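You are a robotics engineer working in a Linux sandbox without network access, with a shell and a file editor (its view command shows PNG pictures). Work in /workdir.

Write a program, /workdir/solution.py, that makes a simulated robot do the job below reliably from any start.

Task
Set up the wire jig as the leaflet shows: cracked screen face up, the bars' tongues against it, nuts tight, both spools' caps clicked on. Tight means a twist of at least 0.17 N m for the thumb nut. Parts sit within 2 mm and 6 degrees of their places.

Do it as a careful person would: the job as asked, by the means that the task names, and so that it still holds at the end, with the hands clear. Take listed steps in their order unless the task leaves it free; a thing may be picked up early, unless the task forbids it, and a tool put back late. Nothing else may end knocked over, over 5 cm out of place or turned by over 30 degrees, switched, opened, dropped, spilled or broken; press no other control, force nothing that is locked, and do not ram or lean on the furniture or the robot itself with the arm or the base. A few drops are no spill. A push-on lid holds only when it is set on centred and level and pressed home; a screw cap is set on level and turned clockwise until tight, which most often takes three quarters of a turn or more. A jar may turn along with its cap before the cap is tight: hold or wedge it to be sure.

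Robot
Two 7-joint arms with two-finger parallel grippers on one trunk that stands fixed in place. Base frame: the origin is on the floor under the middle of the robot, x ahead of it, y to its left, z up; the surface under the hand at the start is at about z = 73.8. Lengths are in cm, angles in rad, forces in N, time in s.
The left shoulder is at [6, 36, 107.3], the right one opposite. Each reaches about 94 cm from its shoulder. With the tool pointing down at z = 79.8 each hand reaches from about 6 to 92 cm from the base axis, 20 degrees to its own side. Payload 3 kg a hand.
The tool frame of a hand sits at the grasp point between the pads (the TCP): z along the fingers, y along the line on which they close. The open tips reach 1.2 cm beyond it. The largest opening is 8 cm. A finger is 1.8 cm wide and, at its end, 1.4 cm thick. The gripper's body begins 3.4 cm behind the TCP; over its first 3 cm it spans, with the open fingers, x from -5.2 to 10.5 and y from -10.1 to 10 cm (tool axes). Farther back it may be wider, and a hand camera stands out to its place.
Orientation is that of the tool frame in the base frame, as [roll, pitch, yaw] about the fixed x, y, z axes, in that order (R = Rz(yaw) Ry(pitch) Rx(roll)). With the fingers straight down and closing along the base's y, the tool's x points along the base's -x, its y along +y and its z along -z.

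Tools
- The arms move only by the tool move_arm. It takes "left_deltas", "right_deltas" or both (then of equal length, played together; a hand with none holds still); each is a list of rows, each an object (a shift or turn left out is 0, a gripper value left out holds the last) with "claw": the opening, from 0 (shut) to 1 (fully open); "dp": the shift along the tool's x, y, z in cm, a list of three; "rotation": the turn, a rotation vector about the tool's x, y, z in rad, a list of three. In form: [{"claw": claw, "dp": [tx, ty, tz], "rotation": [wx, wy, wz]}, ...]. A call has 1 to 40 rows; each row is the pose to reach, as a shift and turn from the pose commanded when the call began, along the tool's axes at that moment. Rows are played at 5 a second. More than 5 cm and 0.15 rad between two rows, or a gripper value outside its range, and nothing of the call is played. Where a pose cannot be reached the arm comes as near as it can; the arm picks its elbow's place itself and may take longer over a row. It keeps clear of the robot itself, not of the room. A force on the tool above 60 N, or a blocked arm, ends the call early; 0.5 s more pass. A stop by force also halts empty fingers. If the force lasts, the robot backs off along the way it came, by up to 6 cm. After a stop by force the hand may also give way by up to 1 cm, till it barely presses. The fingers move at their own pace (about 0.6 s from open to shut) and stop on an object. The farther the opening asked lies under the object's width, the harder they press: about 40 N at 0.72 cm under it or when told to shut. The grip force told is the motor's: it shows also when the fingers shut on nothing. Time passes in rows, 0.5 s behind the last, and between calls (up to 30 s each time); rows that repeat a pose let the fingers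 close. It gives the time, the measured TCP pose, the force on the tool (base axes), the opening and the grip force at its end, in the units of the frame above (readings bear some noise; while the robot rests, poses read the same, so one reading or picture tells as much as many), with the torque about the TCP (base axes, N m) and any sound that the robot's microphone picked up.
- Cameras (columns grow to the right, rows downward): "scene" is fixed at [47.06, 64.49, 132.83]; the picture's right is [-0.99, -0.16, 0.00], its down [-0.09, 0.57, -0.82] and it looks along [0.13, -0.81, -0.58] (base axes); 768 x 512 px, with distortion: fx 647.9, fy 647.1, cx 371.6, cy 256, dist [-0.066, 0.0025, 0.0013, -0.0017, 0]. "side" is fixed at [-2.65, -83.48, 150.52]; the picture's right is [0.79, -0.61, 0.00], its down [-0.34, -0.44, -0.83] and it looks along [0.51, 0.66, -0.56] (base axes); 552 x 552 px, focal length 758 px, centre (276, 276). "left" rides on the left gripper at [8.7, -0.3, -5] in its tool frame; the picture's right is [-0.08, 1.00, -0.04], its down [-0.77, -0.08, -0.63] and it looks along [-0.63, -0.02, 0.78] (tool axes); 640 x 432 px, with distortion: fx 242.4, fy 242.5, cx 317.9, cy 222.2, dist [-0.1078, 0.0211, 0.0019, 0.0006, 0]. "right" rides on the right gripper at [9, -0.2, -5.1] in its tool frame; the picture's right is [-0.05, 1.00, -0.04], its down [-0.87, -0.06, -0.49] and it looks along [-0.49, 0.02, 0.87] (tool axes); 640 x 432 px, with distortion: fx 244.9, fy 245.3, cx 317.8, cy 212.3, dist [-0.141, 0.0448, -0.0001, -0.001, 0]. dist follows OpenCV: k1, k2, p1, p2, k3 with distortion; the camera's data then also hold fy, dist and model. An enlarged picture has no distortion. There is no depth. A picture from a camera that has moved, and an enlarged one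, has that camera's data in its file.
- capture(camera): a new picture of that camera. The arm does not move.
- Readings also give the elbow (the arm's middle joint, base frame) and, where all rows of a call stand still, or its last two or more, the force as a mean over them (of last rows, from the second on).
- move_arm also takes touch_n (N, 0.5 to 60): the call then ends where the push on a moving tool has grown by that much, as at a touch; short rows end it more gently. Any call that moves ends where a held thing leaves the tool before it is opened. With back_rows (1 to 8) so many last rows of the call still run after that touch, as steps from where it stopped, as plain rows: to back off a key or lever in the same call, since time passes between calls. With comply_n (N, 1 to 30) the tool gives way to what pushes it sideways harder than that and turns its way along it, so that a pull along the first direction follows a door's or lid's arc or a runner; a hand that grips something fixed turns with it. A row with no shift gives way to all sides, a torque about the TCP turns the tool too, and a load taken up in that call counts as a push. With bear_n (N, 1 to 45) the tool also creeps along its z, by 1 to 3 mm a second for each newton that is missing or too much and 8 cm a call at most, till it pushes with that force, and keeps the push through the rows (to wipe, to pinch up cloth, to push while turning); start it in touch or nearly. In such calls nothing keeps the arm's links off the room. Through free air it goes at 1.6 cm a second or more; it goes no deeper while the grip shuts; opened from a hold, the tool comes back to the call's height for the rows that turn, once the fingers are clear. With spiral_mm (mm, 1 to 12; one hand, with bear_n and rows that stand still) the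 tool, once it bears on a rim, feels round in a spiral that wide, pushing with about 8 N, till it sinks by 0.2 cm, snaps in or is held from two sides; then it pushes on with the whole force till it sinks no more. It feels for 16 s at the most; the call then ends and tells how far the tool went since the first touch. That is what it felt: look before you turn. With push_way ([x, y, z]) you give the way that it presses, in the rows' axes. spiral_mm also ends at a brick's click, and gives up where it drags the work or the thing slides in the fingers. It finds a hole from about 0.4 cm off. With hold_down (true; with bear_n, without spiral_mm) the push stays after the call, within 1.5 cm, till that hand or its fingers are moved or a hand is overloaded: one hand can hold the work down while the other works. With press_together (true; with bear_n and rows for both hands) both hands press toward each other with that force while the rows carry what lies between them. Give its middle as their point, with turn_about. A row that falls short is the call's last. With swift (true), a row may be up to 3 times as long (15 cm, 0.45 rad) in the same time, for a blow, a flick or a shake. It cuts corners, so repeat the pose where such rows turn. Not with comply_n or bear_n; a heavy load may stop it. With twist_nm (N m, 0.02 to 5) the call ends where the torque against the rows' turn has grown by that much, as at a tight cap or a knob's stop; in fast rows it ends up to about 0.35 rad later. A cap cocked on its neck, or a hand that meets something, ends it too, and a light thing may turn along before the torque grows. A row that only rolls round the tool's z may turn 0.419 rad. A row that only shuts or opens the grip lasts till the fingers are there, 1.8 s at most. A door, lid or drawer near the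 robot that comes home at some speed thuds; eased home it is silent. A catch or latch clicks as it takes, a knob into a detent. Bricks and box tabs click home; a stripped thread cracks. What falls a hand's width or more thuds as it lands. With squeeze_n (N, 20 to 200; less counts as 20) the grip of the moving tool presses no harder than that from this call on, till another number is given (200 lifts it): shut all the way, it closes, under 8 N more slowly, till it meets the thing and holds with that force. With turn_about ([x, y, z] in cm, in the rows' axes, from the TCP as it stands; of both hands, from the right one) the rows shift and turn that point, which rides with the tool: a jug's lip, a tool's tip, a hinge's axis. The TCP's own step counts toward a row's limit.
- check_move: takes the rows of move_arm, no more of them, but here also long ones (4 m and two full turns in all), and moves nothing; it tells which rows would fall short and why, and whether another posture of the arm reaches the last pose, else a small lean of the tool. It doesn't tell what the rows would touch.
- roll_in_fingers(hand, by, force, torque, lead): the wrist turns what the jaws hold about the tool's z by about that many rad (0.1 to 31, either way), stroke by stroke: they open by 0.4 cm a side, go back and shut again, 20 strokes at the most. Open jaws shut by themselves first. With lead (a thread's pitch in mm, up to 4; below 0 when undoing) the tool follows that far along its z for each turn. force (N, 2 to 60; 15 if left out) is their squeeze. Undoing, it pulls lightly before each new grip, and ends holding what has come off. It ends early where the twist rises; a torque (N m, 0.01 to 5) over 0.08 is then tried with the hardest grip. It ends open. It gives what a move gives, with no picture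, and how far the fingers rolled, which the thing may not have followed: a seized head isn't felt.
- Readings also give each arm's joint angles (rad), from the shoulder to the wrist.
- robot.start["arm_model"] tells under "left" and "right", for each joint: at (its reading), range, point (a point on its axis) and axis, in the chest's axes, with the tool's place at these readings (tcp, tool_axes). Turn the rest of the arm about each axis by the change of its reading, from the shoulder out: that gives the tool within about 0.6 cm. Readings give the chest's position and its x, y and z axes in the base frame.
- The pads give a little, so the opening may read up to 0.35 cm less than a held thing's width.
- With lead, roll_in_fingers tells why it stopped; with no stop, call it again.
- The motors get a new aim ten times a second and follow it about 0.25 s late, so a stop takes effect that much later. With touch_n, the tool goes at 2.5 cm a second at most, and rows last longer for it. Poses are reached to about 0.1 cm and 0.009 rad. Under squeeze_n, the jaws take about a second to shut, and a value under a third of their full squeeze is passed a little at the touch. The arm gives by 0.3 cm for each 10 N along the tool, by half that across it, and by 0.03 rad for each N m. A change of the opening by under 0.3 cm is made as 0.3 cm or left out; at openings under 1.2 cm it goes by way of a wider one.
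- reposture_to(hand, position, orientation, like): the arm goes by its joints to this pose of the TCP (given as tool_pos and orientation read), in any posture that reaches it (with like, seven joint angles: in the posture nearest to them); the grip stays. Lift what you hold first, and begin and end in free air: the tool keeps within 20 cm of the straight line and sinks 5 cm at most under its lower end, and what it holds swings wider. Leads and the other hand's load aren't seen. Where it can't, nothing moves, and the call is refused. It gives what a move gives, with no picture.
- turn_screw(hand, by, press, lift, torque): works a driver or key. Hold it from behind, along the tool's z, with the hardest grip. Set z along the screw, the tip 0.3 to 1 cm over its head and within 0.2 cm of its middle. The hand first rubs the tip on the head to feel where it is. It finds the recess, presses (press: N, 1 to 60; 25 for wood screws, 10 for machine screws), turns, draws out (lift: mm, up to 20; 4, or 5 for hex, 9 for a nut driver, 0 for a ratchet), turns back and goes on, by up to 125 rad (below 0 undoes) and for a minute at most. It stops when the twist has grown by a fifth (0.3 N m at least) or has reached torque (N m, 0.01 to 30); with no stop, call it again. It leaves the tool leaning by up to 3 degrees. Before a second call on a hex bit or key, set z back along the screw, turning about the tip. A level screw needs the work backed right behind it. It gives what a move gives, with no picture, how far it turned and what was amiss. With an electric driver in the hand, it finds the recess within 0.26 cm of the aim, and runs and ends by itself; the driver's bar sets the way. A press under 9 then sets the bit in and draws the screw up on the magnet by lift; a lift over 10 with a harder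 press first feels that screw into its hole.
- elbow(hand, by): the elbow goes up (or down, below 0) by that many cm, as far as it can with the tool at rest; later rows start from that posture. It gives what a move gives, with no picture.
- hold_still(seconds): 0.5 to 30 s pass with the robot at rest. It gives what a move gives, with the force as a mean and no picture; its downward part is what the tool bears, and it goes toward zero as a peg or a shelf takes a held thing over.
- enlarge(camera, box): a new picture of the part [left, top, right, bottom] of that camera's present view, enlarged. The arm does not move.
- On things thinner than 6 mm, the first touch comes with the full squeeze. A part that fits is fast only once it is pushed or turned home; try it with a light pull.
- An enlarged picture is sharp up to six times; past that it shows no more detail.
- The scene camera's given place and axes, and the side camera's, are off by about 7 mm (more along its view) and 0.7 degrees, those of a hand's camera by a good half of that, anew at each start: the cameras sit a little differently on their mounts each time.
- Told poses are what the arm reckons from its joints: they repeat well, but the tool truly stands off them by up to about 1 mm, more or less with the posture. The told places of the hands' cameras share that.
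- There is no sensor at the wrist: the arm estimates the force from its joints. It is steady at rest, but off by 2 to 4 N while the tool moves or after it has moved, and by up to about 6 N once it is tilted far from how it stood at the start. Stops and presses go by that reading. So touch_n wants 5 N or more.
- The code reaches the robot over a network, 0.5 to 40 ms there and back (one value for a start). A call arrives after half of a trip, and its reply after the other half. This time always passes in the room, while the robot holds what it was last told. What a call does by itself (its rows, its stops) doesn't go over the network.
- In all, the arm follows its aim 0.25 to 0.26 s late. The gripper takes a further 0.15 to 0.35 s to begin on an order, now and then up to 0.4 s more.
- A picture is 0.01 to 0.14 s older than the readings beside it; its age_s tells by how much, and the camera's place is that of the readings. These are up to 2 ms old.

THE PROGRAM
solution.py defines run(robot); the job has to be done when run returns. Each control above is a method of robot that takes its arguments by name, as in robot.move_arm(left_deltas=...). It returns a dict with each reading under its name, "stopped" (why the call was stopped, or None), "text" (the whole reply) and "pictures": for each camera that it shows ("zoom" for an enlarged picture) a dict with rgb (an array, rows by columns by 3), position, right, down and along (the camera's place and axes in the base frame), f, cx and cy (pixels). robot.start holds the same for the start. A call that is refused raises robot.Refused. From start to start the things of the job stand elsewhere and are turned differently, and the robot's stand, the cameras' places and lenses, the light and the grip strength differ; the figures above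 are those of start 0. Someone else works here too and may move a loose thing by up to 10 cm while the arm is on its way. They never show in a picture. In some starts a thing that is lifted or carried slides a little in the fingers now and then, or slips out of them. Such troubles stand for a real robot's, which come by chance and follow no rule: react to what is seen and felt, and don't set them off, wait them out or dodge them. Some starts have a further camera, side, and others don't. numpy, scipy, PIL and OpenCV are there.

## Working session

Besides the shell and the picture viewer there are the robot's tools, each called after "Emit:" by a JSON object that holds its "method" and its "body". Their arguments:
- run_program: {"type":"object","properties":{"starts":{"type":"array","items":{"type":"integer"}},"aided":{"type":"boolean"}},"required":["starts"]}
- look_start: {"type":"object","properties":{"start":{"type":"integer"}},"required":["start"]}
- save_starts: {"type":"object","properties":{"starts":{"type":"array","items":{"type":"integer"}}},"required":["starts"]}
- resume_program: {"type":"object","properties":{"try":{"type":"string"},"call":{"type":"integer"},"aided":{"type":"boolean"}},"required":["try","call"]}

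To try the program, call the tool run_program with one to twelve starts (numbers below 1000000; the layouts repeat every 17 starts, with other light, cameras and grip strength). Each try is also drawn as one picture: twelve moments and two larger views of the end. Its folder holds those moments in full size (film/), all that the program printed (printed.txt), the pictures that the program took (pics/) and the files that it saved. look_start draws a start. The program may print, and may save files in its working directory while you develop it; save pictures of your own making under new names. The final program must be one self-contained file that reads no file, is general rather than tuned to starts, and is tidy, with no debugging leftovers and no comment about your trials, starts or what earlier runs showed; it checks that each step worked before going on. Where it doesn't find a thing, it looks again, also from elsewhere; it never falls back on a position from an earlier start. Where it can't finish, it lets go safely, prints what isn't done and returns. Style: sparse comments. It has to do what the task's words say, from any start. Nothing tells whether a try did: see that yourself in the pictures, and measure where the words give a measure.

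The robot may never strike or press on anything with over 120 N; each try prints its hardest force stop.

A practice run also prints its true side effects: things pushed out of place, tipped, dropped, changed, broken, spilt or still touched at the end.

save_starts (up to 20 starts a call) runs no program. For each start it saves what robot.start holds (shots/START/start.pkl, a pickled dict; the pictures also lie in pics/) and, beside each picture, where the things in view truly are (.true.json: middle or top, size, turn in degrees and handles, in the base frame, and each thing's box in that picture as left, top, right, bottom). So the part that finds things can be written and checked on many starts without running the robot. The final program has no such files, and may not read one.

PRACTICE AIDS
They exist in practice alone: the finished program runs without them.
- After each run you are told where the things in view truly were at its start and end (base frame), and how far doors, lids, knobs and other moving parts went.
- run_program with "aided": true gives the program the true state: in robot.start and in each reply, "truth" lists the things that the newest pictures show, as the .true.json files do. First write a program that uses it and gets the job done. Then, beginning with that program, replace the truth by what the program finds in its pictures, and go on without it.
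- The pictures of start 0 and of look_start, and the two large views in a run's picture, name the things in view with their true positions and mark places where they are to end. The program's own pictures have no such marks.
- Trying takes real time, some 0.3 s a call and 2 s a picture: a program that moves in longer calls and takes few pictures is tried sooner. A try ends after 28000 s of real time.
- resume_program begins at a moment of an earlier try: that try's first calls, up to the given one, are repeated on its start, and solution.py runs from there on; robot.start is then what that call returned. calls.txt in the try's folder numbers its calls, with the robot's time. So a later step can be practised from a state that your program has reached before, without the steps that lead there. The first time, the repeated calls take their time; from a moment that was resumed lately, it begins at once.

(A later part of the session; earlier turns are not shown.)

```bash
cd /workdir && cat src/e_scene.py
```

```text
# ---------------------------------------------------------------- what is known of the bench

# Shifts and turns under which an upright part looks much the same from above.
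LOOK_ALIKES = {SCREEN: [(0, 0), (0, 180)], NUT: [(0, 0), (0, 15)],
               BAR: [(x, turn) for x in (-1.2, 0, 1.2) for turn in (0, 180)]}

# Rolls, pitches and yaws from which the fit of a tumbled part is begun.
TUMBLES = {SCREEN: (range(-30, 31, 15), (-15, 0, 15), (0, 180)),
           BAR: (range(0, 360, 45), (-25, 0, 25), (0, 180)),
           NUT: (range(30, 181, 30), 0, range(0, 360, 45)),
           SPOOL: (range(25, 91, 30), 0, range(0, 360, 45)),
           CAP: (range(30, 181, 30), 0, range(0, 360, 45))}


class Bench:
    """The plate, the seats and the loose parts, as last seen."""

    def __init__(self, plate, scale):
        self.plate, self.level, self.scale = plate, plate[2, 3], scale
        self.mat = shifted(plate, -PLATE_THICK * scale * UP)
        self.solids = {name: [s.scaled(scale) for s in solids] for name, solids in SOLIDS.items()}
        self.seats, self.loose = seats_in_order(scale), []

    def place_of(self, seat):
        return self.plate @ seat.pose

    def wanted(self, kind):
        return sum(s.kind is kind and not s.filled for s in self.seats)

    def loose_ones(self, kind, least_score=SURE):
        return [part for part in self.loose if part.kind is kind and part.score >= least_score]

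    def parts(self, *but):
        seated = [Part(s.kind, self.place_of(s)) for s in self.seats if s.filled and s not in but]
        return seated + [part for part in self.loose if part.score >= SURE and part not in but]

    def shapes(self, parts):
        return [(part.pose, self.solids[part.kind.name]) for part in parts]

    def things(self, *but):
        return [(self.plate, self.solids["plate"]), *self.shapes(self.parts(*but))]

    def hull(self, kind):
        return np.vstack([s.corners for s in self.solids[kind.name]])

    def corners(self, kind, place, margin):
        return apply(place, lattice(*np.c_[self.hull(kind).min(0) - margin, self.hull(kind).max(0) + margin]))

    def same(self, part, other):
        solids = [s for s in self.solids[part.kind.name] if s.solid]
        middles = apply(inv(other.pose) @ part.pose, [s.corners.mean(0) for s in solids])
        middles[:, 2] += (solids[0].corners[:, 2].mean() - middles[:, 2]).clip(-2, 2)
        return part.kind is other.kind and min(s.distance(middles) for s in solids) < 0.2

    def levels(self, position, margin):
        """The heights of what a part near this position may be lying on."""
        def over(frame, middle, half, margin):
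            return (np.abs(apply(inv(frame), position)[:2] / self.scale - middle) < np.add(half, margin)).all()

        on_plate, on_mat = (self.plate, (0, 0), PLATE_HALF), (self.mat, MAT_MIDDLE, MAT_HALF)
        options = [(0, over(*on_mat, margin) and not over(*on_plate, -margin)),
                   (-MAT_THICK, not over(*on_mat, -margin)),
                   (RISER_HEIGHT, over(self.mat, (0, RISER_Y), RISER_HALF, margin)),
                   (PLATE_THICK, over(*on_plate, margin)),
                   (PLATE_THICK + PAD_TOP + SCREEN.height * self.seats[0].filled,
                    over(self.plate, (0, 0), PAD_HALF, margin + 0.6))]
        return [self.mat[2, 3] + self.scale * level for level, possible in options if possible]

    # ---- the plate and its seats

    def locate_plate(self, shot, held=()):
        """Renews the plate's pose, which may have shifted a little or turned along with a nut."""
        spools = [s for s in self.seats if s.kind is SPOOL and s.done]
        solids = self.solids["plate"] + [s.scaled(1, seat.pose[:3, 3]) for seat in spools for s in self.solids["spool"]]
        blockers, pivot = self.shapes([*self.parts(*spools), *held]), shot.tool[:3, 3]
        last = shifted(self.plate, (self.level - self.plate[2, 3]) * UP)
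        guesses = [shifted(last, shift) for shift in lattice([0, -0.3, 0.3], [0, -0.3, 0.3], 0)]
        guesses += [flat(pivot, -turn * DEG) @ shifted(last, -pivot) for turn in (2, 4, 7, 10)]
        best, best_score = None, 0.45
        for guess in guesses:
            plate, score = fit(solids, guess, shot, (0.3, 0.3, 0.08, 0.002, 0.002, 0.02),
                               (0.3, 0.15, 0.08, 0.06, 0.06), blockers)
            if score > best_score:
                best, best_score = plate, score
            if best_score > 0.7:
                break
        if best is None:
            raise Trouble("the plate is no longer where it lay")
        self.plate = levelled(best)

    def measure_seated(self, shot, seat):
        """The part that best fits the shot at this seat, fastened or not."""
        kind = seat.kind
        play = 0.3 if kind is SCREEN else 0.05
        spread = (play, play, 0.2, 0.03, 0.03, 0.1 if kind.symmetry > 15 else 1e-3)
        guesses = [self.place_of(seat) @ flat((0, 0, height), turn * DEG)
                   for height in set(np.linspace(0, kind.proud, 4)) for turn in ((0, 10, 20) if kind is NUT else [0])]
        return best_of(self.measure(shot, kind, guess, self.things(seat, *self.loose), spread) for guess in guesses)

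    def is_seated(self, part, seat):
        kind, off = seat.kind, inv(self.place_of(seat)) @ part.pose
        askew = max(slope_of(off), abs(yaw_of(off)) * (kind.symmetry == 360)) / DEG
        shift, turn = (0.3, 12) if kind.proud else (0.12 if kind is SCREEN else 0.18, 4.5)
        return bool(part.kind is kind and part.score > 0.45 and norm(off[:2, 3]) < shift and askew < turn
                    and -0.25 < off[2, 3] < kind.proud + 0.16)

    # ---- loose parts

    def has_colour(self, shot, kind, place):
        def colours(points):
            return shot.colours(shot.pixels(apply(place, points))[None]) / shot.white

        if kind is SCREEN:
            bezel, display = (colours(self.scale * lattice([-x, x], [-1.5, 1.5], kind.height)) for x in (5.2, 3.8))
            return bezel.mean() > max(70, display.mean() - 5)
        corners = self.solids[kind.name][0].corners
        rgb = colours(0.6 * corners + 0.4 * corners.mean(0))
        if kind is SPOOL:
            grey = ~hued(rgb, (0, 360), 0.3) | hued(rgb, BRASS, 0) & (slope_of(place) > 0.3)
            return grey.mean() > 0.7 and np.median(rgb) < 170
        glare = (rgb * shot.white)[..., :2].min(-1) > 245
        return (hued(rgb, kind.hues, 0.25) | glare & (kind is NUT)).mean() > 0.5

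    def measure(self, shot, kind, guess, blockers, spread=None):
        """The part near the guess, fitted to the shot; without a spread it is taken to stand on a face."""
        if spread is None:
            tilt = 0.12 if len(self.levels(guess[:3, 3], 0.6 * kind.radius)) > 1 else 0.02
            spread = (0.5, 0.5, 0.04 + tilt, tilt, tilt, 0.2 if kind.symmetry > 15 else 1e-3)
        part = Part(kind, *fit(self.solids[kind.name], guess, shot, spread, (0.4, 0.4, 0.2, 0.1, 0.06), blockers))
        sunken = part.middle[2] - kind.height / 2 < max(self.levels(part.middle, 0.3)) - 0.4
        part.score = (part.score - 0.1 * sunken) * self.has_colour(shot, kind, part.pose)
        return part

    def faces(self, shot, kind, area, half):
        """Where the shot shows something like the part's top face."""
        height = kind.height * self.scale
        shapes = [s.face for s in self.solids[kind.name] if s.tone and s.corners[-1, 2] > height - 0.25]
        angles = {SCREEN: np.arange(0, 180, 3), BAR: np.arange(0, 360, 10)}.get(kind, np.zeros(1)) * DEG
        top = TopView(shot, shifted(area, (height + RISER_HEIGHT * (kind is SCREEN)) * UP),
                      np.add(half, kind.radius), 0.2 if kind is SCREEN else 0.1)
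        spots = [s for s in top.outlines(shapes, angles, 0.15 if kind is SCREEN else 0.25)
                 if self.has_colour(shot, kind, shifted(s, -height * UP))]
        return spots[:3 if kind is SCREEN else 8]

    def stains(self, shot, kind, area, half, but=None):
        """Where the shot shows the part's colour and no known thing accounts for it."""
        if not kind.hues:
            return []
        known = self.shapes(part for part in self.parts(but) if part.kind.hues == kind.hues)
        known += [(self.plate, [s for s in self.solids["plate"] if s.tone == "red" and self.wanted(SCREEN)])]
        return TopView(shot, shifted(area, 0.7 * UP), np.add(half, kind.radius), 0.1).blobs(kind.hues, known)

    def upright_poses(self, shot, kind, spot):
        height = kind.height * self.scale
        for level in self.levels(spot[:3, 3], 1.0):
            place = flat(shot.at_height(spot[:3, 3], level + height) - height * UP, yaw_of(spot))
            yield from (place @ flat((x, 0, 0), turn * DEG) for x, turn in LOOK_ALIKES.get(kind, [(0, 0)]))

    def tumbled_poses(self, shot, kind, spot, angles):
        middle = shot.at_height(spot[:3, 3], max(self.levels(spot[:3, 3], 0.5)) + 0.9)
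        for axes in Rotation.from_euler("xyz", lattice(*angles), degrees=True).as_matrix():
            yield flat(middle, yaw_of(spot)) @ pose(-axes @ middle_of(kind), axes)

    def scan(self, views):
        """Renews the loose parts from shots, each with the area of the mat's plane that it shows."""
        self.loose, found = [], []
        for kind in filter(self.wanted, KINDS):
            for shot, area, half in views:
                parts = [self.measure(shot, kind, guess, self.things()[:1])
                         for spot in self.faces(shot, kind, area, half)
                         for guess in self.upright_poses(shot, kind, spot)]
                found += [p for p in parts if shot.inside(shot.pixels(self.corners(kind, p.pose, 0)), -15).all()]
        self.admit(part for part in found if part.score > 0.5)
        hints = [Part(kind, next(self.tumbled_poses(shot, kind, spot, (0, 0, 0))), 0.45)
                 for kind in KINDS if len(self.loose_ones(kind)) < self.wanted(kind)
                 for shot, area, half in views for spot in self.stains(shot, kind, area, half)]
        self.admit(part for part in found + hints if part.score > 0.15)

    def admit(self, parts):
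        for part in sorted(parts, key=lambda p: -p.score):
            spare = len(self.loose_ones(part.kind, 0)) - self.wanted(part.kind)
            if len(self.loose_ones(part.kind)) < self.wanted(part.kind) and spare < 3:
                if not any(self.same(part, other) for other in self.parts() + self.loose):
                    self.loose.append(part)

    def examine(self, shot, part, doubt):
        """The part as a near shot shows it, upright or tumbled, within doubt of where it was thought to be."""
        kind, blockers = part.kind, self.things(part)
        area, half = flat([*part.middle[:2], self.mat[2, 3]]), (doubt, doubt)
        faces = self.faces(shot, kind, area, half)
        guesses = [part.pose, *(guess for spot in faces for guess in self.upright_poses(shot, kind, spot))]
        standing = [self.measure(shot, kind, guess, blockers) for guess in guesses]
        spots = self.stains(shot, kind, area, half, part)[:2] + faces[:2 * (kind in (SCREEN, SPOOL))]
        guesses = [part.pose, *(guess for spot in spots for guess in self.tumbled_poses(shot, kind, spot, TUMBLES[kind]))]
        for _ in range(2):
            tumbled = [self.measure(shot, kind, guess, blockers, (1, 1, 1, 0.4, 0.4, 0.4)) for guess in guesses]
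            guesses = [p.pose for p in sorted(tumbled, key=lambda p: -p.score)[:6]]
        seen = standing + [Part(kind, p.pose, p.score - 0.06) for p in tumbled]
        return best_of([Part(kind, part.pose, 0.0)]
                       + [p for p in seen if norm((p.middle - part.middle)[:2]) < doubt + 1
                          and not any(self.same(p, other) for other in self.parts(part))])
```

```bash
cd /workdir && cat src/f_plan.py src/g_job.py
```

```text
# ---------------------------------------------------------------- choosing grips and ways

PITCHES = (0, 8, -8, 16, -16, 24, -24, 32, 40)
FINGER_ROOM = 0.9
STUFF_HEIGHT = 4.8

# pose: the tool in the part's frame.
Grip = namedtuple("Grip", "pose width pitch cost")
Plan = namedtuple("Plan", "cost arm part grip target")
NO_PLAN = Plan(np.inf, None, None, None, None)


def cheapest(plans):
    return min(plans, key=lambda plan: plan.cost, default=NO_PLAN)


def grips(kind, scale):
    sides = [(yaw, 0.0, kind.width, 0.0) for yaw in range(0, 360, kind.flats)]
    if kind is BAR:
        sides += [(yaw, x, kind.width, 2 * abs(x)) for yaw in (0, 180) for x in (0.9, -1.0)]
        sides += [(yaw, (BAR_TIP - BAR_TAIL) / 2, BAR_TIP + BAR_TAIL, 2.0) for yaw in (90, 270)]
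    for yaw, x, width, cost in sides:
        for pitch in PITCHES[:5 if kind is SCREEN else None]:
            axes = tool_axes(yaw * DEG) @ rot([0, pitch * DEG, 0])
            position = [x * scale, 0, 0] - 0.8 * axes[:, 2]
            tips = kind.grip * scale if width == kind.width else 0.1
            position[2] = tips - (FINGER_POINTS @ axes[2]).min()
            yield Grip(pose(position, axes), width * scale, pitch, cost + abs(pitch) / 8)


class Planner:
    def __init__(self, bench, arms):
        self.bench, self.arms = bench, arms
        self.failed = []

    def room(self, points):
        """The distance to the leaflet behind the mat and to what may stand beside it."""
        x, y, z = apply(inv(self.bench.mat), points).T
        return min((15.5 + 0.6 * z - y).min(), np.maximum(38 - np.abs(x), z - 25).min())

    def clearance(self, points, but):
        distances = [1.0]
        for place, solids in self.bench.things(but):
            local = apply(inv(place), points)
            local = local[local[:, 2] < 3.6]
            distances += [s.distance(local) for s in solids if s.solid and len(local)]
        return min(distances)

    def cost(self, arm, tool, width, but):
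        slack, roll = arm.slack(tool), abs(arm.roll(tool))
        if slack < 0.5 or roll > ROLL_RANGE - 0.15:
            return np.inf
        points = apply(tool, hand_points(width + FINGER_ROOM))
        clearance = min(self.clearance(points[:-len(BODY_POINTS)], but),
                        self.clearance(points[-len(BODY_POINTS):], but) - 0.4)
        if clearance < -0.25:
            return np.inf
        failures = sum(a is arm and norm(T - tool) < 0.8 for a, T in self.failed)
        return (2 * max(0, 2.5 - slack) + 0.1 * roll ** 2 + 2 * max(0, 1 - self.room(points))
                + 3 * max(0, 0.5 - clearance) + 60 * max(0, 0.08 - clearance) + 4 * failures)

    def carry(self, part, targets, upright=False):
        """The best way to take the part to one of the target poses in one go."""
        plans, known = [], {}
        for arm in self.arms:
            for grip in grips(part.kind, self.bench.scale):
                if upright and grip.pitch:
                    continue
                taking = grip.cost + self.cost(arm, part.pose @ grip.pose, grip.width, part)
                for target in targets if taking < np.inf else ():
                    tool = target @ grip.pose
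                    key = (arm.hand, *tool.round(2).flat)
                    if key not in known:
                        known[key] = self.cost(arm, tool, grip.width, part)
                    plans.append(Plan(taking + known[key], arm, part, grip, target))
        return cheapest(plans)

    def to_seat(self, part, seat):
        place = self.bench.place_of(seat)
        targets = [place @ flat((0, 0, 0), turn * DEG) for turn in range(0, 360, part.kind.symmetry)]
        return self.carry(part, targets, upright=part.kind is NUT)

    def to_touch(self, seat):
        """The arm and the pose at which its shut fingertips would rest on the seated part."""
        kind, plans = seat.kind, []
        top = self.bench.place_of(seat)[:3, 3] + self.bench.scale * max(kind.height + kind.proud, seat.lead_in) * UP
        for yaw in range(0, 360, 15):
            for pitch in PITCHES[:1 if kind is NUT else None]:
                axes = tool_axes(yaw * DEG) @ rot([0, pitch * DEG, 0])
                tips = FINGER_POINTS * [1, 0, 1] @ axes.T
                tool = pose(top - tips[tips[:, 2] < tips[:, 2].min() + 0.02].mean(0), axes)
                for arm in self.arms:
                    cost = self.cost(arm, shifted(tool, 0.5 * UP), 0, seat) + norm(arm.miss(tool)) / 20
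                    plans.append(Plan(cost + abs(pitch) / 8, arm, None, None, tool))
        if cheapest(plans).cost == np.inf:
            raise Trouble(f"the seat of the {seat.label} is out of reach")
        return cheapest(plans)

    def to_put_away(self, arm, held):
        spot = self.free_spot(held)
        return min((flat(spot, yaw * DEG) for yaw in range(0, 360, 15)),
                   key=lambda target: self.cost(arm, shifted(target @ inv(held.pose), 0.1 * UP), arm.gap, held))

    def free_spot(self, part):
        """A clear place on the mat, handy for both arms."""
        bench = self.bench
        if part.kind is SCREEN:
            return apply(bench.mat, bench.scale * np.array([0, RISER_Y, RISER_HEIGHT]))
        spots = apply(bench.mat, bench.scale * lattice(np.arange(-24, 25, 1.5), np.arange(-18, -7, 1.5), [0]))
        spots = sorted(spots, key=lambda p: -min(arm.slack(pose(p, DOWN)) for arm in self.arms))
        for margin in (2.5, 1.5, 0.5):
            rings = np.vstack([disc(0, 0, r) for r in np.linspace(0.3, part.kind.radius + margin, 6)])
            for spot in spots:
                if self.clearance(spot + np.c_[rings, np.full(len(rings), 0.45)], part) > 0.2:
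                    return spot
        raise Trouble("there is no free spot on the mat")

    def by_way_of_mat(self, part, seat):
        """The best way to lay the part down so that it can be taken to its seat."""
        spot, plans = self.free_spot(part), []
        for yaw in range(0, part.kind.symmetry, 30):
            targets = [flat(spot, (yaw + turn) * DEG) for turn in range(0, 360, part.kind.symmetry)]
            plan = self.carry(part, targets)
            lying, part.pose = part.pose, targets[0]
            plans.append(plan._replace(cost=plan.cost + self.to_seat(part, seat).cost))
            part.pose = lying
        return cheapest(plans)

    def way(self, arm, goal, hanging):
        """The lowest clear way to the goal: up, across and down."""
        floor = self.bench.mat[2, 3] + STUFF_HEIGHT
        hand = np.vstack([hand_points(arm.gap), [0, 0, TIP + hanging]])
        needed = min(0.5, *(self.room(apply(T, hand)) for T in (arm.aim, goal)))
        for level in floor + np.arange(2.5, 25, 1.5):
            corners = [shifted(T, max(0, level - T[2, 3]) * UP) for T in (arm.aim, goal)]
            rows = arm.path(corners)[len(arm.path(corners[:1])):]
            points = np.vstack([apply(T, hand) for T in rows])
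            if points[:, 2].min() > floor + 0.7 and self.room(points) >= needed:
                break
        return [arm.within_reach(T, 0.3) for T in corners] + [goal]


# ---------------------------------------------------------------- the job

TABLE_HEIGHT = 74.0
VIEWS = ((135, 0, 24), (45, -20, 30), (45, 5, 17), (-45, -20, 20), (-135, 10, 26))
MAX_DRAW = 4.0
STROKE, NUT_SQUEEZE, NUT_STOP, NUT_TIGHT = 270 * DEG, 50, 0.28, 0.22
CAP_FORCE = 48


class Job:
    def __init__(self, robot):
        readings = dict(robot.start)
        self.arms = [Arm(robot, readings, hand) for hand in ("left", "right")]
        self.viewpoints = cycle([(0, 0), (4, 9), (-4, -4), (-3, 13)])
        self.arm = self.bench = self.planner = self.held = None

    # ---- getting about

    def use(self, arm):
        for other in self.arms:
            if other is not arm:
                other.park()
        self.arm = arm

    def travel(self, arm, goal, gap=None):
        self.use(arm)
        arm.move(*self.planner.way(arm, goal, 0.5), gap=gap)

    # ---- looking

    def seek_plate(self, arm, height):
        for x, y in ((58, 5), (58, 22), (58, -10), (48, 10), (66, 14)):
            arm.move(arm.within_reach(pose([x, arm.side * y, 108], tool_axes(0, [0, 0.25, 0]))), gap=FULL_GAP)
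            area = flat([x + 12, arm.side * y, height], -np.pi / 2)
            plate = find_plate(arm.look(patch(area, 35, 25)), SOLIDS["plate"], area, 1.2)
            if plate is not None:
                return flat([*plate[:2, 3], height], yaw_of(plate))
        raise Trouble("the jig plate is not to be seen")

    def get_bearings(self, arm):
        """Views the plate from several sides and touches it, to calibrate this arm's camera."""
        self.use(arm)
        plate = self.bench.plate if self.bench else self.seek_plate(arm, TABLE_HEIGHT + MAT_THICK + PLATE_THICK)
        middle, shots, places = plate[:3, 3], [], []
        for roll, pitch, distance in VIEWS:
            axes = tool_axes(arm.easy_yaw(middle) + arm.side * roll * DEG) @ rot([0, pitch * DEG, 0])
            view = pose(middle - axes @ (distance * unit(np.array([-0.35, 0, 1])) + arm.mount[:3, 3]), axes)
            above = pose([*view[:2, 3], max(view[2, 3], arm.aim[2, 3])], axes)
            arm.play(arm.path([arm.within_reach(T) for T in (above, view)]), FULL_GAP)
            shot = arm.look(patch(plate, 12.5, 9))
            place = find_plate(shot, SOLIDS["plate"], plate, 1.2)
            if place is not None:
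                shots.append(shot)
                places.append(place)
        if len(shots) < 3:
            raise Trouble("the jig plate was seen too seldom")
        plate = calibrate(shots, places, middle[2])[1]
        spot = arm.within_reach(pose(apply(plate, [-5 * arm.side, -6, 0]), tool_axes(yaw_of(plate) + np.pi / 2)), 0.5)
        arm.move(shifted(spot, 9 * UP), shifted(spot, 3.5 * UP), gap=0)
        if arm.feel(shifted(spot, -1.5 * UP), 6) < 0.2:
            raise Trouble("the jig plate was not felt")
        height = arm.tool[2, 3] - TIP
        arm.move(shifted(spot, 9 * UP))
        arm.camera_error, plate, scale = calibrate(shots, places, height)
        arm.white = white_of(shots, places)
        if self.bench:
            arm.offset = (self.bench.plate - plate)[:3, 3].clip(-0.25, 0.25)
            arm.aim = shifted(arm.aim, arm.offset)
            self.bench.rescale((scale + self.bench.scale) / 2)
        else:
            self.bench = Bench(plate, scale)
            self.planner = Planner(self.bench, self.arms)

    def overlook(self, arm, x, y=-16):
        axes = tool_axes(yaw_of(self.bench.mat) + np.pi / 2) @ rot([0, 0.26, 0])
        view = pose(apply(self.bench.mat, [x, y, 36]) - axes @ arm.mount[:3, 3], axes)
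        self.travel(arm, arm.within_reach(view), None if self.held else FULL_GAP)

    def refind_plate(self):
        bench = self.bench
        for x, y in ((0, -12), (-8, -20), (8, -6)):
            self.overlook(self.arm, x, y)
            shot = self.arm.look(patch(bench.plate, 23, 19))
            plate = find_plate(shot, bench.solids["plate"], bench.plate, 0.1, bench.fitted())
            if plate is not None:
                bench.plate = flat([*plate[:2, 3], bench.plate[2, 3]], yaw_of(plate))
            with suppress(Trouble):
                return bench.locate_plate(self.arm.look(patch(bench.plate, 13, 10)))
        raise Trouble("the jig plate is not to be seen")

    def survey(self):
        """Finds the loose parts; each survey looks from somewhat other places than the last."""
        bench = self.bench
        dx, dy = next(self.viewpoints)
        first, second = sorted(self.arms, key=lambda arm: arm is not self.arm)
        for arm, x in ((first, -22 * first.side), (first, 0), (second, -22 * second.side)):
            self.overlook(arm, x + dx, dy - 16)
            for y in (-15, 3):
                area = bench.mat @ pose([x, y, 0])
                bench.scan(arm.look(patch(area, 17, 12)), area, (16, 11))
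        bench.loose = [part for kind in KINDS for part in bench.loose_ones(kind)[:bench.wanted(kind)]]

    def view_part(self, part):
        """Renews a loose part's pose from close by; tells whether it lies about as expected."""
        bench, kind = self.bench, part.kind
        shot = self.arm.look(bench.corners(kind, part.pose, 1.8))
        area = flat([*part.pose[:2, 3], bench.mat[2, 3]])
        seen = max((bench.measure(shot, kind, guess, bench.things(part)[2:])
                    for guess in (part.pose, *bench.guesses(shot, kind, area, (1.5, 1.5)))
                    if bench.same(Part(kind, guess), part)), key=lambda p: p.score)
        if seen.score < 0.6:
            bench.loose.remove(part)
            raise Trouble(f"the {kind.name} is no longer where it lay")
        turn = yaw_of(seen.pose) - yaw_of(part.pose)
        least_turn = wrap(turn, 0, kind.symmetry * DEG)
        expected = norm((seen.pose - part.pose)[:3, 3]) < 0.4 and (abs(least_turn) < 0.15 or kind.symmetry <= 30)
        part.pose = seen.pose if slope_of(seen.pose) > 5 * DEG else levelled(seen.pose)
        part.pose, part.score = part.pose @ flat((0, 0, 0), least_turn - turn), seen.score
        return expected

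    def view_seat(self, seat):
        """Renews the plate's pose, and that of the held part in the hand, from one picture."""
        bench, held = self.bench, self.held
        points, blockers = bench.corners(seat.kind, bench.place_of(seat), max(1, 4 - seat.kind.radius)), []
        if held:
            points = np.vstack([points, bench.corners(held.kind, self.arm.tool @ held.pose, 0.8)])
        shot = self.arm.look(points)
        if held:
            solids = bench.solids[held.kind.name]
            place, score = fit(solids, shot.tool @ held.pose, shot, (0.3, 0.1, 0.05, 0.02, 0.05, 0.03),
                               (0.4, 0.2, 0.1, 0.05, 0.05), axes=shot.tool[:3, :3])
            if score < 0.5:
                raise Trouble(f"the {held.kind.name} is not seen in the hand")
            held.pose = inv(shot.tool) @ place
            blockers.append((place, solids))
        bench.locate_plate(shot, blockers)
        return shot

    def sits(self, seat, proud):
        """Looks whether the seat's part is in place; one that is askew there counts as loose again."""
        bench, kind = self.bench, seat.kind
        part = bench.measure_seated(self.view_seat(seat), seat)
        off = inv(bench.place_of(seat)) @ part.pose
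        print("  sits", seat.label, round(part.score, 2), off[:3, 3], rotvec(off) / DEG)
        turned = abs(yaw_of(off)) * (kind.symmetry == 360)
        seat.filled = bool(part.score > 0.45 and norm(off[:2, 3]) < (0.12 if kind is SCREEN else 0.18)
                           and -0.2 < off[2, 3] < kind.proud + 0.16 and max(slope_of(off), turned) < 4.5 * DEG)
        if part.score > 0.45 and not seat.filled:
            bench.loose = [p for p in bench.loose if not bench.same(p, part)] + [part]
        return seat.filled and off[2, 3] < proud + 0.16

    # ---- handling

    def approach(self, plan):
        above = shifted(plan.part.pose @ plan.grip.pose, 3.5 * UP)
        self.travel(plan.arm, above, min(FULL_GAP, plan.grip.width + 3))
        return self.view_part(plan.part)

    def pick(self, plan):
        arm, part, grip = plan.arm, plan.part, plan.grip
        goal = part.pose @ grip.pose
        self.planner.failed.append((arm, goal))
        arm.move(shifted(goal, 2 * UP), gap=grip.width + FINGER_ROOM)
        if arm.feel(goal, 8, 0.4) > 0.25:
            raise Trouble(f"the fingers met something beside the {part.kind.name}")
        arm.set_gap(0, squeeze_n=part.kind.squeeze)
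        if abs(arm.gap + 0.1 - grip.width) > 0.35:
            raise Trouble(f"the {part.kind.name} is not between the fingers")
        self.planner.failed.pop()
        self.held = Part(part.kind, inv(arm.tool) @ part.pose)
        self.held.pose[1, 3] = inv(grip.pose)[1, 3]
        self.bench.loose.remove(part)

    def let_go(self):
        self.arm.set_gap(self.arm.gap + FINGER_ROOM)
        self.held = None
        self.arm.rise(self.arm.aim[2, 3] + 3.5)

    def lay_down(self, target):
        arm, goal = self.arm, target @ inv(self.held.pose)
        self.travel(arm, shifted(goal, 2 * UP))
        arm.feel(shifted(goal, -0.3 * UP), 6, 0.3)
        self.bench.loose.append(Part(self.held.kind, arm.tool @ self.held.pose))
        self.let_go()

    def fetch(self, seat):
        """Picks up a part for the seat, first bringing it to a handier place if need be."""
        bench, planner = self.bench, self.planner
        parts = bench.loose_ones(seat.kind)
        parts = [part for part in parts if part.pose[2, 3] > bench.plate[2, 3] - 0.3] or parts
        if not parts:
            raise Trouble(f"no loose {seat.kind.name} is to be seen")
        for _ in range(6):
            direct = cheapest(planner.to_seat(part, seat) for part in parts)
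            detour = cheapest(planner.by_way_of_mat(part, seat) for part in parts if direct.cost > 4)
            plan = direct if direct.cost < detour.cost + 2 else detour
            if plan.cost == np.inf:
                break
            if self.approach(plan):
                self.pick(plan)
                if plan is direct:
                    return plan.target
                self.lay_down(plan.target)
                parts = bench.loose[-1:]
        raise Trouble(f"no {seat.kind.name} can be gripped")

    def insert(self, seat, target):
        """Lines the held part up over its seat, lowers it until it rests there and lets go."""
        arm, bench, kind = self.arm, self.bench, seat.kind
        in_plate = inv(bench.plate) @ target

        def tool_at(height, back=0.0):
            return bench.plate @ in_plate @ pose([-back, 0, height]) @ inv(self.held.pose)

        def height():
            return arm.miss(tool_at(0))[2]

        self.travel(arm, tool_at(seat.lead_in + 1))
        self.view_seat(seat)
        for back in np.array([0.1, 0.15, 0.2]) * (kind is BAR):
            arm.move(tool_at(seat.lead_in + 0.4), step=1.5)
            self.view_seat(seat)
            arm.move(tool_at(seat.lead_in + 0.2))
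            if kind is not SCREEN and arm.feel(tool_at(seat.lead_in - 0.6), 6) > 0.25:
                arm.spiral()
            if kind.proud + 0.2 < height() < seat.lead_in - 0.3 or kind is SCREEN:
                arm.feel(tool_at(kind.proud - 0.3, back), 8, via=[tool_at(height() - 0.1, back)])
            if height() < kind.proud + 0.4:
                if kind in (SCREEN, BAR):
                    self.bed_in(bench.plate @ in_plate, tool_at(0), 0.1 * (kind is BAR))
                seat.filled = True
                return self.let_go()
        raise Trouble(f"the {kind.name} does not go down onto its seat")

    def bed_in(self, place, tool, inward):
        """Shakes the part down between its guides and slides it inward."""
        steps = [(0, aside, -0.25) for aside in (0.1, 0.1, -0.1, -0.1, 0)] + [(inward, 0, -0.1)]
        self.arm.play([shifted(tool, place[:3, :3] @ step) for step in steps])

    def hover(self, seat):
        plan = self.planner.to_touch(seat)
        self.travel(plan.arm, shifted(plan.target, 2.5 * UP), seat.kind.width + 2)
        return plan.arm

    def draw_plate_near(self):
        """Slides the plate a little by its near spindle if a stud is at the limit of reach."""
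        bench = self.bench
        studs = [pose(bench.place_of(seat)[:3, 3] + 1.6 * UP, DOWN) for seat in bench.seats if seat.kind is BAR]
        slack = min(max(arm.slack(stud) for arm in self.arms) for stud in studs)
        distance = min(3 - slack, MAX_DRAW + (inv(bench.mat) @ bench.plate)[1, 3])
        if slack > 1.5 or distance < 0.5:
            return
        grip = bench.plate @ pose([0, -SPINDLE_Y * bench.scale, 0.8 + TIP], tool_axes(np.pi / 2))
        arm = max(self.arms, key=lambda arm: arm.slack(grip))
        self.travel(arm, shifted(grip, 3 * UP), 2.5)
        if arm.feel(grip, 8, 0.4) > 0.25:
            raise Trouble("the fingers met something beside the spindle")
        arm.set_gap(0, squeeze_n=40)
        arm.play(arm.path([shifted(grip, -distance * bench.plate[:3, 1])], 0.3))
        self.let_go()
        self.refind_plate()

    # ---- fastening

    def tighten(self, seat):
        """Runs the nut down in long strokes until it holds against a firm twist."""
        bench, arm = self.bench, self.hover(seat)
        nut = bench.measure_seated(self.view_seat(seat), seat).pose
        facet, opening = NUT.flats * DEG, bench.scale * NUT.width + 0.55
        yaw = wrap(yaw_of(nut), yaw_and_lean(arm.aim)[0], facet)
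        grip = pose([*nut[:2, 3], bench.place_of(seat)[2, 3] + NUT.grip + TIP], tool_axes(yaw))
        arm.move(shifted(grip, 2 * UP), gap=opening)
        if arm.feel(grip, 8, 0.4) > 0.25:
            raise Trouble("the fingers met something beside the nut")
        for _ in range(15):
            arm.spin(-facet * round((STROKE / 2 - arm.wrist) / facet))
            arm.set_gap(0, squeeze_n=NUT_SQUEEZE)
            stopped = not arm.spin(STROKE, twist_nm=NUT_STOP)
            arm.set_gap(opening)
            if stopped and self.proof_torque(opening) > NUT_TIGHT:
                return arm.rise(grip[2, 3] + 3.5)
        raise Trouble("the nut does not get tight")

    def proof_torque(self, opening):
        """Twists the nut a little more. What the reading drops by on letting go is free of offsets."""
        arm = self.arm
        if arm.wrist < 0:
            arm.spin(-60 * DEG)
        arm.set_gap(0)
        arm.spin(0.2, pace=0.07)
        loaded, T = arm.twist, arm.tool
        arm.set_gap(opening)
        print("  twist", round(loaded - arm.twist, 2), round(-arm.miss(T)[5] / 0.03, 2))
        return loaded - arm.twist

    def press_home(self, seat):
        """Presses the cap down with shut fingers, giving way sideways, until it clicks."""
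        if self.clicked():
            return
        plan = self.planner.to_touch(seat)
        arm = plan.arm
        self.travel(arm, shifted(plan.target, 1.5 * UP), 0)
        arm.set_gap(0)
        rest = arm.force
        arm.feel(shifted(plan.target, -0.5 * UP), 6)
        for _ in range(20):
            push = arm.force - rest
            if self.clicked() or push[2] > CAP_FORCE or not arm.play([shifted(arm.aim, [*(0.01 * push[:2]), -0.25])]):
                break
        arm.move(shifted(plan.target, 2.5 * UP), step=1)
        arm.set_gap(CAP.width + 2)
        if not self.clicked():
            raise Trouble("the cap did not click")

    def clicked(self):
        return any(word in arm.sounds for arm in self.arms for word in ("snap", "click"))

    # ---- the steps

    def fit_part(self, seat):
        kind = seat.kind
        for arm in self.arms:
            arm.straighten()
        if not seat.filled:
            if kind in (BAR, NUT):
                self.draw_plate_near()
            target = self.fetch(seat)
            for arm in self.arms:
                arm.sounds = ""
            self.insert(seat, target)
            if not self.sits(seat, kind.proud):
                raise Trouble(f"the {kind.name} does not sit right")
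        if kind.proud:
            (self.tighten if kind is NUT else self.press_home)(seat)
            if not self.sits(seat, 0):
                raise Trouble(f"the {kind.name} is not fully down")
        seat.done = True

    def free_hand(self):
        """Gets the working hand clear, laying down what it still holds."""
        arm = self.arm
        if not self.held or arm.gap < 0.6:
            return self.let_go()
        arm.rise(self.bench.mat[2, 3] + STUFF_HEIGHT + 3)
        self.lay_down(self.planner.to_put_away(arm, self.held))

    def take_stock(self, seat):
        self.free_hand()
        self.arm.straighten()
        self.refind_plate()
        self.survey()
        self.hover(seat)
        self.sits(seat, seat.kind.proud)

    def work(self):
        for arm in self.arms:
            persist(lambda: self.get_bearings(arm), lambda: arm.rise(100), 3)
        self.survey()
        for seat in self.bench.seats:
            persist(lambda: self.fit_part(seat), lambda: self.take_stock(seat), 7)

    def withdraw(self):
        with suppress(Trouble):
            if self.held or self.arm.readings[self.arm.hand + "_gripper_force"] > 5:
                self.free_hand()
        for arm in self.arms:
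            with suppress(Trouble):
                arm.park()

    def undone(self):
        return [seat.label for seat in (self.bench.seats if self.bench else seats_in_order(1)) if not seat.done]


def persist(step, recover, attempts):
    for attempt in range(attempts):
        try:
            if attempt:
                recover()
            return step()
        except Trouble as trouble:
            print(f"Trouble: {trouble}")
    raise Trouble("no attempts are left")


def run(robot):
    job = Job(robot)
    with suppress(Trouble):
        job.work()
    job.withdraw()
    print("Not done: " + ", ".join(job.undone()) if job.undone() else "The wire jig is set up.")
```

```bash
cd /workdir && cat dev/hooks.py dev/full.py dev/r2.py tools/build.sh tools/lib.py tools/log.sh tools/multi.py tools/sub.py tmp/t1.py
```

```text
# ======== development hooks
import pickle, sys, traceback, time
T0 = time.time()
np.set_printoptions(suppress=True, linewidth=200, precision=3)
DEV = dict(n=0, job=None, states={}, shots=[], log=open('dev.txt', 'w'), fits=[])
def note(*a):
    print(f"[{DEV['n']}]", *a, file=DEV['log'], flush=True)
_print = print
def print(*a, **k):
    if 'file' in k or not str(a[0]).startswith('  '): _print(*a, **k)
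    if 'file' not in k and len(str(a)) < 2000: _print(f"[{DEV['n']}] PRINT", *a, file=DEV['log'], flush=True)
def state_of(j):
    b = j.bench
    return dict(plate=b.plate, mat=b.mat, scale=b.scale, seats=[(s.filled, s.done) for s in b.seats],
                loose=[(p.kind.name, p.pose) for p in b.loose], held=j.held and (j.held.kind.name, j.held.pose),
                arms=[{k: v for k, v in a.__dict__.items() if k not in ('robot', 'readings', 'lens')} for a in j.arms])
def restore(j, path, n):
    st = pickle.load(open(path, 'rb')) if isinstance(path, str) else path
    s = st[max(k for k in st if k <= n)]; K = {k.name: k for k in KINDS}
    b = j.bench = Bench(s['plate'], s['scale']); b.mat = s['mat']; j.planner = Planner(b, j.arms)
    for seat, f in zip(b.seats, s['seats']): seat.filled, seat.done = f
    b.loose = [Part(K[k], p) for k, p in s['loose']]
    j.held = s['held'] and Part(K[s['held'][0]], s['held'][1])
    for a, d in zip(j.arms, s['arms']): a.__dict__.update(d)
    DEV['n'] += n
class Spy:
    def __init__(self, r): self.r, self.start, self.Refused = r, r.start, r.Refused
    def __getattr__(self, name):
        def f(**k):
            j = DEV['job']
            if j and j.bench: DEV['states'][DEV['n']] = pickle.loads(pickle.dumps(state_of(j)))
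            r = getattr(self.r, name)(**k); DEV['n'] += 1
            if 'truth' in r: DEV['truth'] = r['truth']
            if name not in ('enlarge', 'capture', 'hold_still'):
                h = k.get('hand') or ('left' if 'left_deltas' in k else 'right')
                who = [f.name for f in traceback.extract_stack()[:-1] if f.name not in ('call', 'play', 'run', '<module>') and 'run_' not in f.name][-2:]
                o = h[0].upper() + ' '.join(str(len(b)) if 'deltas' in a else f'{a}={np.round(b, 2)}' for a, b in k.items() if a != 'hand')
                extra = [l for l in r['text'].split('\n') if l and not l.startswith(('left', 'right', 'chest', 'clock'))]
                if name != 'check_move':
                    note('/'.join(who), o, 't', r['clock'], r[h + '_tool_pos'], 'F', r[h + '_ft_force'], 'T', r[h + '_torque'][2], 'g', r[h + '_finger_gap'], r[h + '_gripper_force'], 'J', *np.round(r[h + '_joint angles'], 1)[[0, 1, 2, 6]], (r['stopped'] or '').split('; the commanded')[0].replace('the force on the tool changed by as much as was asked','touch'), *[l for l in extra if not l.startswith('stopped')], *[a for a in r if not a.startswith(('left', 'right', 'chest', 'clock', 'text', 'stopped', 'truth', 'pict', 'the '))])
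            return r
        return f
_init = Job.__init__
def init(self, robot):
    _init(self, Spy(robot)); DEV['job'] = self
Job.__init__ = init
_look = Arm.look
def look(self, points):
    s = _look(self, points); s.n = DEV['n']
    d = {k: v for k, v in s.__dict__.items() if k != 'fingers'}; d['rgb'] = s.rgb.astype('u1')
    DEV['shots'].append(dict(n=DEV['n'], hand=self.hand, gap=self.gap, shot=d)); return s
Arm.look = look
_fit = fit
def fit(solids, guess, shot, spread, reaches, *a, **k):
    T, sc = _fit(solids, guess, shot, spread, reaches, *a, **k)
    who = [f.name for f in traceback.extract_stack()]
    j = DEV['job']
    if 'scan' not in who and 'measure_seated' not in who and 'view_part' not in who and 'find_plate' not in who:
        name = [n for n, s in j.bench.solids.items() if s[0] is solids[0]]
        DEV['fits'].append((shot.n, name, guess, T, sc, j.bench.scale))
        note('   fit', name, f'{sc:.2f}', T[:3, 3], 'd', (T - guess)[:3, 3], 'r', (rotvec(T @ inv(guess)) / DEG).round(1))
    return T, sc
def dump():
    pickle.dump(DEV['states'], open('state.pkl', 'wb')); pickle.dump((DEV['shots'], DEV['fits']), open('log.pkl', 'wb'))
def dev(f):
    def g(robot):
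        try: f(robot)
        except Exception: note(traceback.format_exc()); _print(traceback.format_exc()[-600:])
        dump(); note('REAL', round(time.time() - T0), 'CPU', round(time.process_time()))
    return g

_pick = Job.pick
def pick(self, plan):
    note('PLAN', plan.part.kind.name, round(plan.cost, 1), plan.arm.hand, 'pitch', plan.grip.pitch, 'w', round(plan.grip.width, 1), 'at', plan.part.pose[:3, 3], 'to', plan.target[:3, 3]); return _pick(self, plan)
Job.pick = pick
_survey = Job.survey
def survey(self):
    _survey(self); note('SURVEY', round(self.bench.scale, 4), len(self.bench.loose), *[f"{p.kind.name}{p.pose[:3, 3].round(1).tolist()}{p.score:.2f}" for p in sorted(self.bench.loose, key=lambda p: p.kind.name)])
Job.survey = survey

_vp = Job.view_part
def view_part(self, part):
    g = part.pose; r = _vp(self, part); DEV['fits'].append((DEV['n'], [part.kind.name], g, part.pose, part.score, self.bench.scale))
    note('   part', part.kind.name, f'{part.score:.2f}', part.pose[:3, 3], 'd', (part.pose - g)[:3, 3], 'r', (rotvec(part.pose @ inv(g)) / DEG).round(1), r); return r
Job.view_part = view_part
_ms = Bench.measure_seated
def measure_seated(self, shot, seat):
    p = _ms(self, shot, seat); DEV['fits'].append((DEV['n'], [p.kind.name], p.pose, p.pose, p.score, self.scale)); return p
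Bench.measure_seated = measure_seated
run = dev(run)
def torque_test(j):
    restore(j,'/workdir/runs/022_start15/state.pkl',251); j.arm=arm=j.arms[0]
    for sec in (0.5,0.5,0.5,0.5,0.5,3,3,3):
        r=arm.call('hold_still',seconds=sec); note('still',sec,arm.twist,arm.force)
    note(r['text'][:900])
    y0=yaw_and_lean(arm.aim)[0]
    def rep(tag):
        tw=[arm.twist]
        for _ in range(3): arm.call('hold_still',seconds=0.5); tw.append(arm.twist)
        r=arm.robot.capture(camera='scene'); t=[(x['name'][:9],x['turn'] if 'turn' in x else [v for k,v in x.items() if 'turn' in k]) for x in r['truth'] if x['name'] in('cracked screen','thumb nut')]
        note('REP',tag,'cmd',round(wrap(y0-yaw_and_lean(arm.aim)[0]),3),'miss',round(arm.miss(arm.aim)[5],3),tw,arm.gap,t)
    arm.spin(1.2); rep('a')
    for i in range(18):
        arm.spin(0.06); rep(i)
    arm.set_gap(2.9); rep('open')
    for i in range(4):
        arm.set_gap(0); rep('shut'); arm.spin(0.08); rep('turn'); arm.set_gap(2.9); rep('open')
def tumble_test(j):
    restore(j,'/workdir/runs/020_start0/state.pkl',54); j.arm=j.arms[0]; b=j.bench
    for kind,arm in ((BAR,j.arms[0]),(NUT,j.arms[1]),(CAP,j.arms[1]),(SPOOL,j.arms[1])):
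        opts=[(j.planner.cost(arm,p.pose@g.pose,g.width,p),p,g) for p in b.loose_ones(kind) for g in grips(kind,b.scale) if g.pitch==40 and (kind is not BAR or g.width>3)]
        c,part,g=min(opts,key=lambda o:o[0]); plan=Plan(c,arm,part,g,np.eye(4))
        j.approach(plan); j.pick(plan)
        spot=j.planner.free_spot(part); axes=tool_axes(arm.easy_yaw(spot))@rot([0,-24*DEG,0])
        T=pose(spot,axes); pts=apply(T@j.held.pose,np.vstack([s.corners for s in b.solids[kind.name]]))
        T=shifted(T,np.r_[spot[:2]-pts.mean(0)[:2],spot[2]-pts[:,2].min()])
        note('low',apply(T,hand_points(g.width))[:,2].min()-spot[2])
        j.lay_down(T@j.held.pose)
        for yaw in (0,1.6,-1.6):
            j.travel(arm,pose(spot+5.2*UP,tool_axes(arm.easy_yaw(spot)+yaw)),6)
            arm.look(b.corners(kind,flat(spot),2.5)); note('LOOK',kind.name)
    j.survey()
@dev
def run(robot):
    j=Job(robot)
    (torque_test if robot.start['clock']>300 else tumble_test)(j)
#!/bin/bash
cd /workdir
if [ -z "$1" ]; then cat src/[a-w]_*.py > solution.py; else cat src/[a-w]_*.py dev/hooks.py "$@" > solution.py; fi
python -m py_compile solution.py && echo built $(wc -l < solution.py)
import glob,pickle,sys,time,re
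for f in sorted(glob.glob('/workdir/src/[a-w]_*.py')): exec(compile(open(f).read(),f,'exec'))
def shot_of(l):
    s=Shot.__new__(Shot); s.__dict__.update(l['shot']); s.rgb=s.rgb.astype('f4'); s.fingers=finger_solids(l['gap']); return s
def tile(ims,name,cols=2,w=640):
    ims=[cv2.resize(i,(w,w*435//640),interpolation=cv2.INTER_AREA) for i in ims]
    while len(ims)%cols: ims.append(ims[0]*0)
    cv2.imwrite(name,np.vstack([np.hstack(ims[i:i+cols]) for i in range(0,len(ims),cols)]))
def bgr(s): return np.ascontiguousarray(s.rgb[...,::-1].astype('u1'))
def overlay(im,s,solids,T,col=(0,255,0),blockers=()):
    e=Edges(solids,T,s,.05,blockers)
    for q in s.pixels(apply(T,e.points)): cv2.circle(im,tuple(np.round(q*16).astype(int)),6,col,-1,cv2.LINE_AA,4)
_C={}
def load_job(run,n,start=None):
    run=glob.glob(f'/workdir/runs/*{run}')[0]
    if run not in _C:
        _C.clear(); _C[run]=(pickle.load(open(run+'/state.pkl','rb')),{l['n']:l for l in pickle.load(open(run+'/log.pkl','rb'))[0]})
    st,shots=_C[run]; s=st[max(k for k in st if k<=n)]
    r=type('R',(),dict(start=pickle.load(open('/workdir/shots/0/start.pkl','rb'))))(); j=Job(r); K={k.name:k for k in KINDS}
    b=j.bench=Bench(s['plate'],s['scale']); b.mat=s['mat']; b.level=b.mat[2,3]+PLATE_THICK*b.scale; j.planner=Planner(b,j.arms)
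    for seat,f in zip(b.seats,s['seats']): seat.filled,seat.done=f
    b.loose=[Part(K[k],*p) for k,*p in s['loose']]; j.held=s['held'] and Part(K[s['held'][0]],s['held'][1])
    for a,d in zip(j.arms,s['arms']): a.__dict__.update(d)
    j.shots=shots
    return j
np.set_printoptions(suppress=True,linewidth=200,precision=3)
#!/bin/bash
# log.sh run from to
awk -v a=$2 -v b=$3 '{n=substr($1,2)+0; if (n>=a && n<=b) print}' /workdir/runs/*$1/dev.txt | cut -c1-${4:-190}
# usage: multi.py cols run:n[r] ...  -> tmp/a.png
exec(open('/workdir/tools/lib.py').read())
cols=int(sys.argv[1]); ims=[]; cache={}
for arg in sys.argv[2:]:
    if ':' in arg: name,arg=arg.split(':')
    if name not in cache: cache={name:pickle.load(open(sorted(glob.glob(f'/workdir/runs/*{name}' if '_' in name else f'/workdir/runs/*_start{name}'))[-1]+'/log.pkl','rb'))}
    S,F=cache[name]; n=int(arg.rstrip('r')); l=min(S,key=lambda l:abs(l['n']-n)); s=shot_of(l); im=bgr(s)
    fs=[f for f in F if f[0]==l['n'] and f[1]] if not arg.endswith('r') else []
    best={}
    for f in fs:
        if f[1][0] not in best or f[4]>best[f[1][0]][4]: best[f[1][0]]=f
    bl=[]
    for (_,nm,g,T,sc,scale),c in zip(best.values(),[(0,255,0),(0,255,255),(255,0,255)]):
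        sol=[q.scaled(scale) for q in SOLIDS[nm[0]]]; overlay(im,s,sol,T,c,bl if nm[0]=='plate' else ()); bl.append((T,sol))
    cv2.putText(im,f"{name[-2:]}:{l['n']} "+' '.join(f'{f[4]:.2f}' for f in best.values()),(5,22),0,.8,(0,0,255),2); ims.append(im)
tile(ims,'/workdir/tmp/a.png',cols,640 if cols<3 else 480 if cols==3 else 380)
def sub(f,*pairs):
    f='/workdir/src/'+f; s=open(f).read()
    for a,b in pairs:
        assert s.count(a)>=1,(f,a); s=s.replace(a,b)
    open(f,'w').write(s)
exec(open('tools/lib.py').read())
ims=[]
cases=[('024_start0',n,k,p) for ns,k,p in (((69,72,75),BAR,(50,-9.8)),((109,112,115),CAP,(49.3,-14.4))) for n in ns]+[('022_start4',97,SCREEN,None),('022_start4',125,SCREEN,None),('022_start11',405,NUT,None),('022_start11',437,NUT,None),('022_start15',336,NUT,(77,-2)),('022_start15',364,NUT,(77,-2))]
for run,n,kind,p in cases:
    j=load_job(run,n-1); b=j.bench; s=shot_of(j.shots[n]); L=b.loose_ones(kind,0)
    part=min(L,key=lambda q:norm(q.middle[:2]-(p or s.tool[:2,3])))
    if p: part.pose=flat([p[0]+1,p[1]-1,b.mat[2,3]],1.0)
    t=time.time(); q=b.examine(s,part,3); im=bgr(s); overlay(im,s,b.solids[kind.name],q.pose)
    print(run,n,kind.name,round(q.score,2),q.middle.round(2),'slope',round(slope_of(q.pose)/DEG),'z',q.pose[:3,2].round(2),round(time.time()-t,1),'s')
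    cv2.putText(im,f'{n} {q.score:.2f}',(5,22),0,.8,(0,0,255),2); ims.append(im)
tile(ims,'tmp/a.png',4,380)
```

View /workdir/start0/pics/000_scene.png

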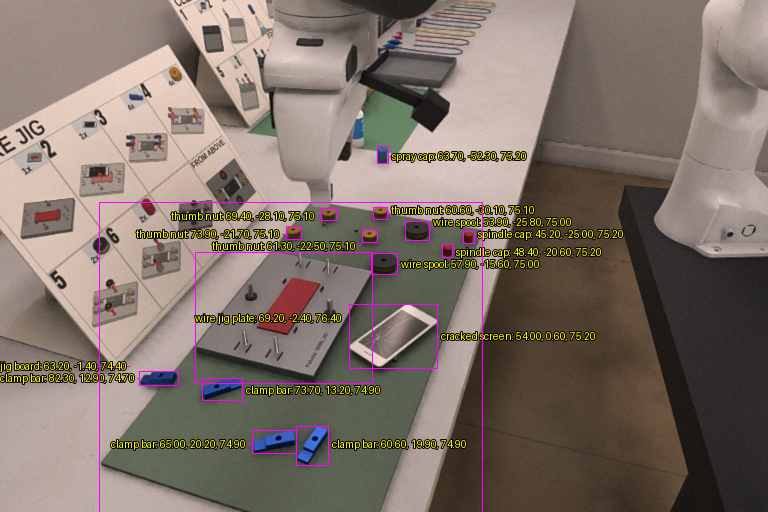

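```bash
cd /workdir && nproc && free -g | head -2 && python tmp/t1.py
```

```text
2
               total        used        free      shared  buff/cache   available
Mem:               3           0           3           0           0           3
024_start0 69 bar 0.78 [50.05 -9.9  74.92] slope 89 z [0.   1.   0.02] 2.9 s
024_start0 72 bar 0.8 [50.11 -9.75 74.95] slope 86 z [0.02 1.   0.07] 2.9 s
024_start0 75 bar 0.88 [49.98 -9.83 74.98] slope 90 z [ 0.02  1.   -0.  ] 2.4 s
024_start0 109 cap 0.82 [ 49.26 -14.38  75.16] slope 87 z [-0.3  -0.95  0.05] 1.7 s
024_start0 112 cap 0.77 [ 49.33 -14.4   75.18] slope 87 z [-0.3  -0.95  0.06] 1.8 s
024_start0 115 cap 0.75 [ 49.24 -14.32  75.2 ] slope 87 z [-0.3  -0.95  0.05] 1.7 s
022_start4 97 screen 0.08 [56.89 -5.03 77.48] slope 10 z [-0.13 -0.11  0.98] 5.1 s
022_start4 125 screen 0.41 [61.27 -6.46 75.57] slope 10 z [ 0.04 -0.18  0.98] 5.7 s
022_start11 405 nut 0.78 [77.95 -3.3  75.31] slope 0 z [ 0. -0.  1.] 2.1 s
022_start11 437 nut 0.71 [75.5  -2.75 75.33] slope 0 z [ 0. -0.  1.] 2.1 s
022_start15 336 nut 0.81 [77.02 -2.02 75.17] slope 9 z [-0.08  0.13  0.99] 2.2 s
022_start15 364 nut 0.89 [77.   -2.02 75.18] slope 9 z [-0.08  0.13  0.99] 2.2 s
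```

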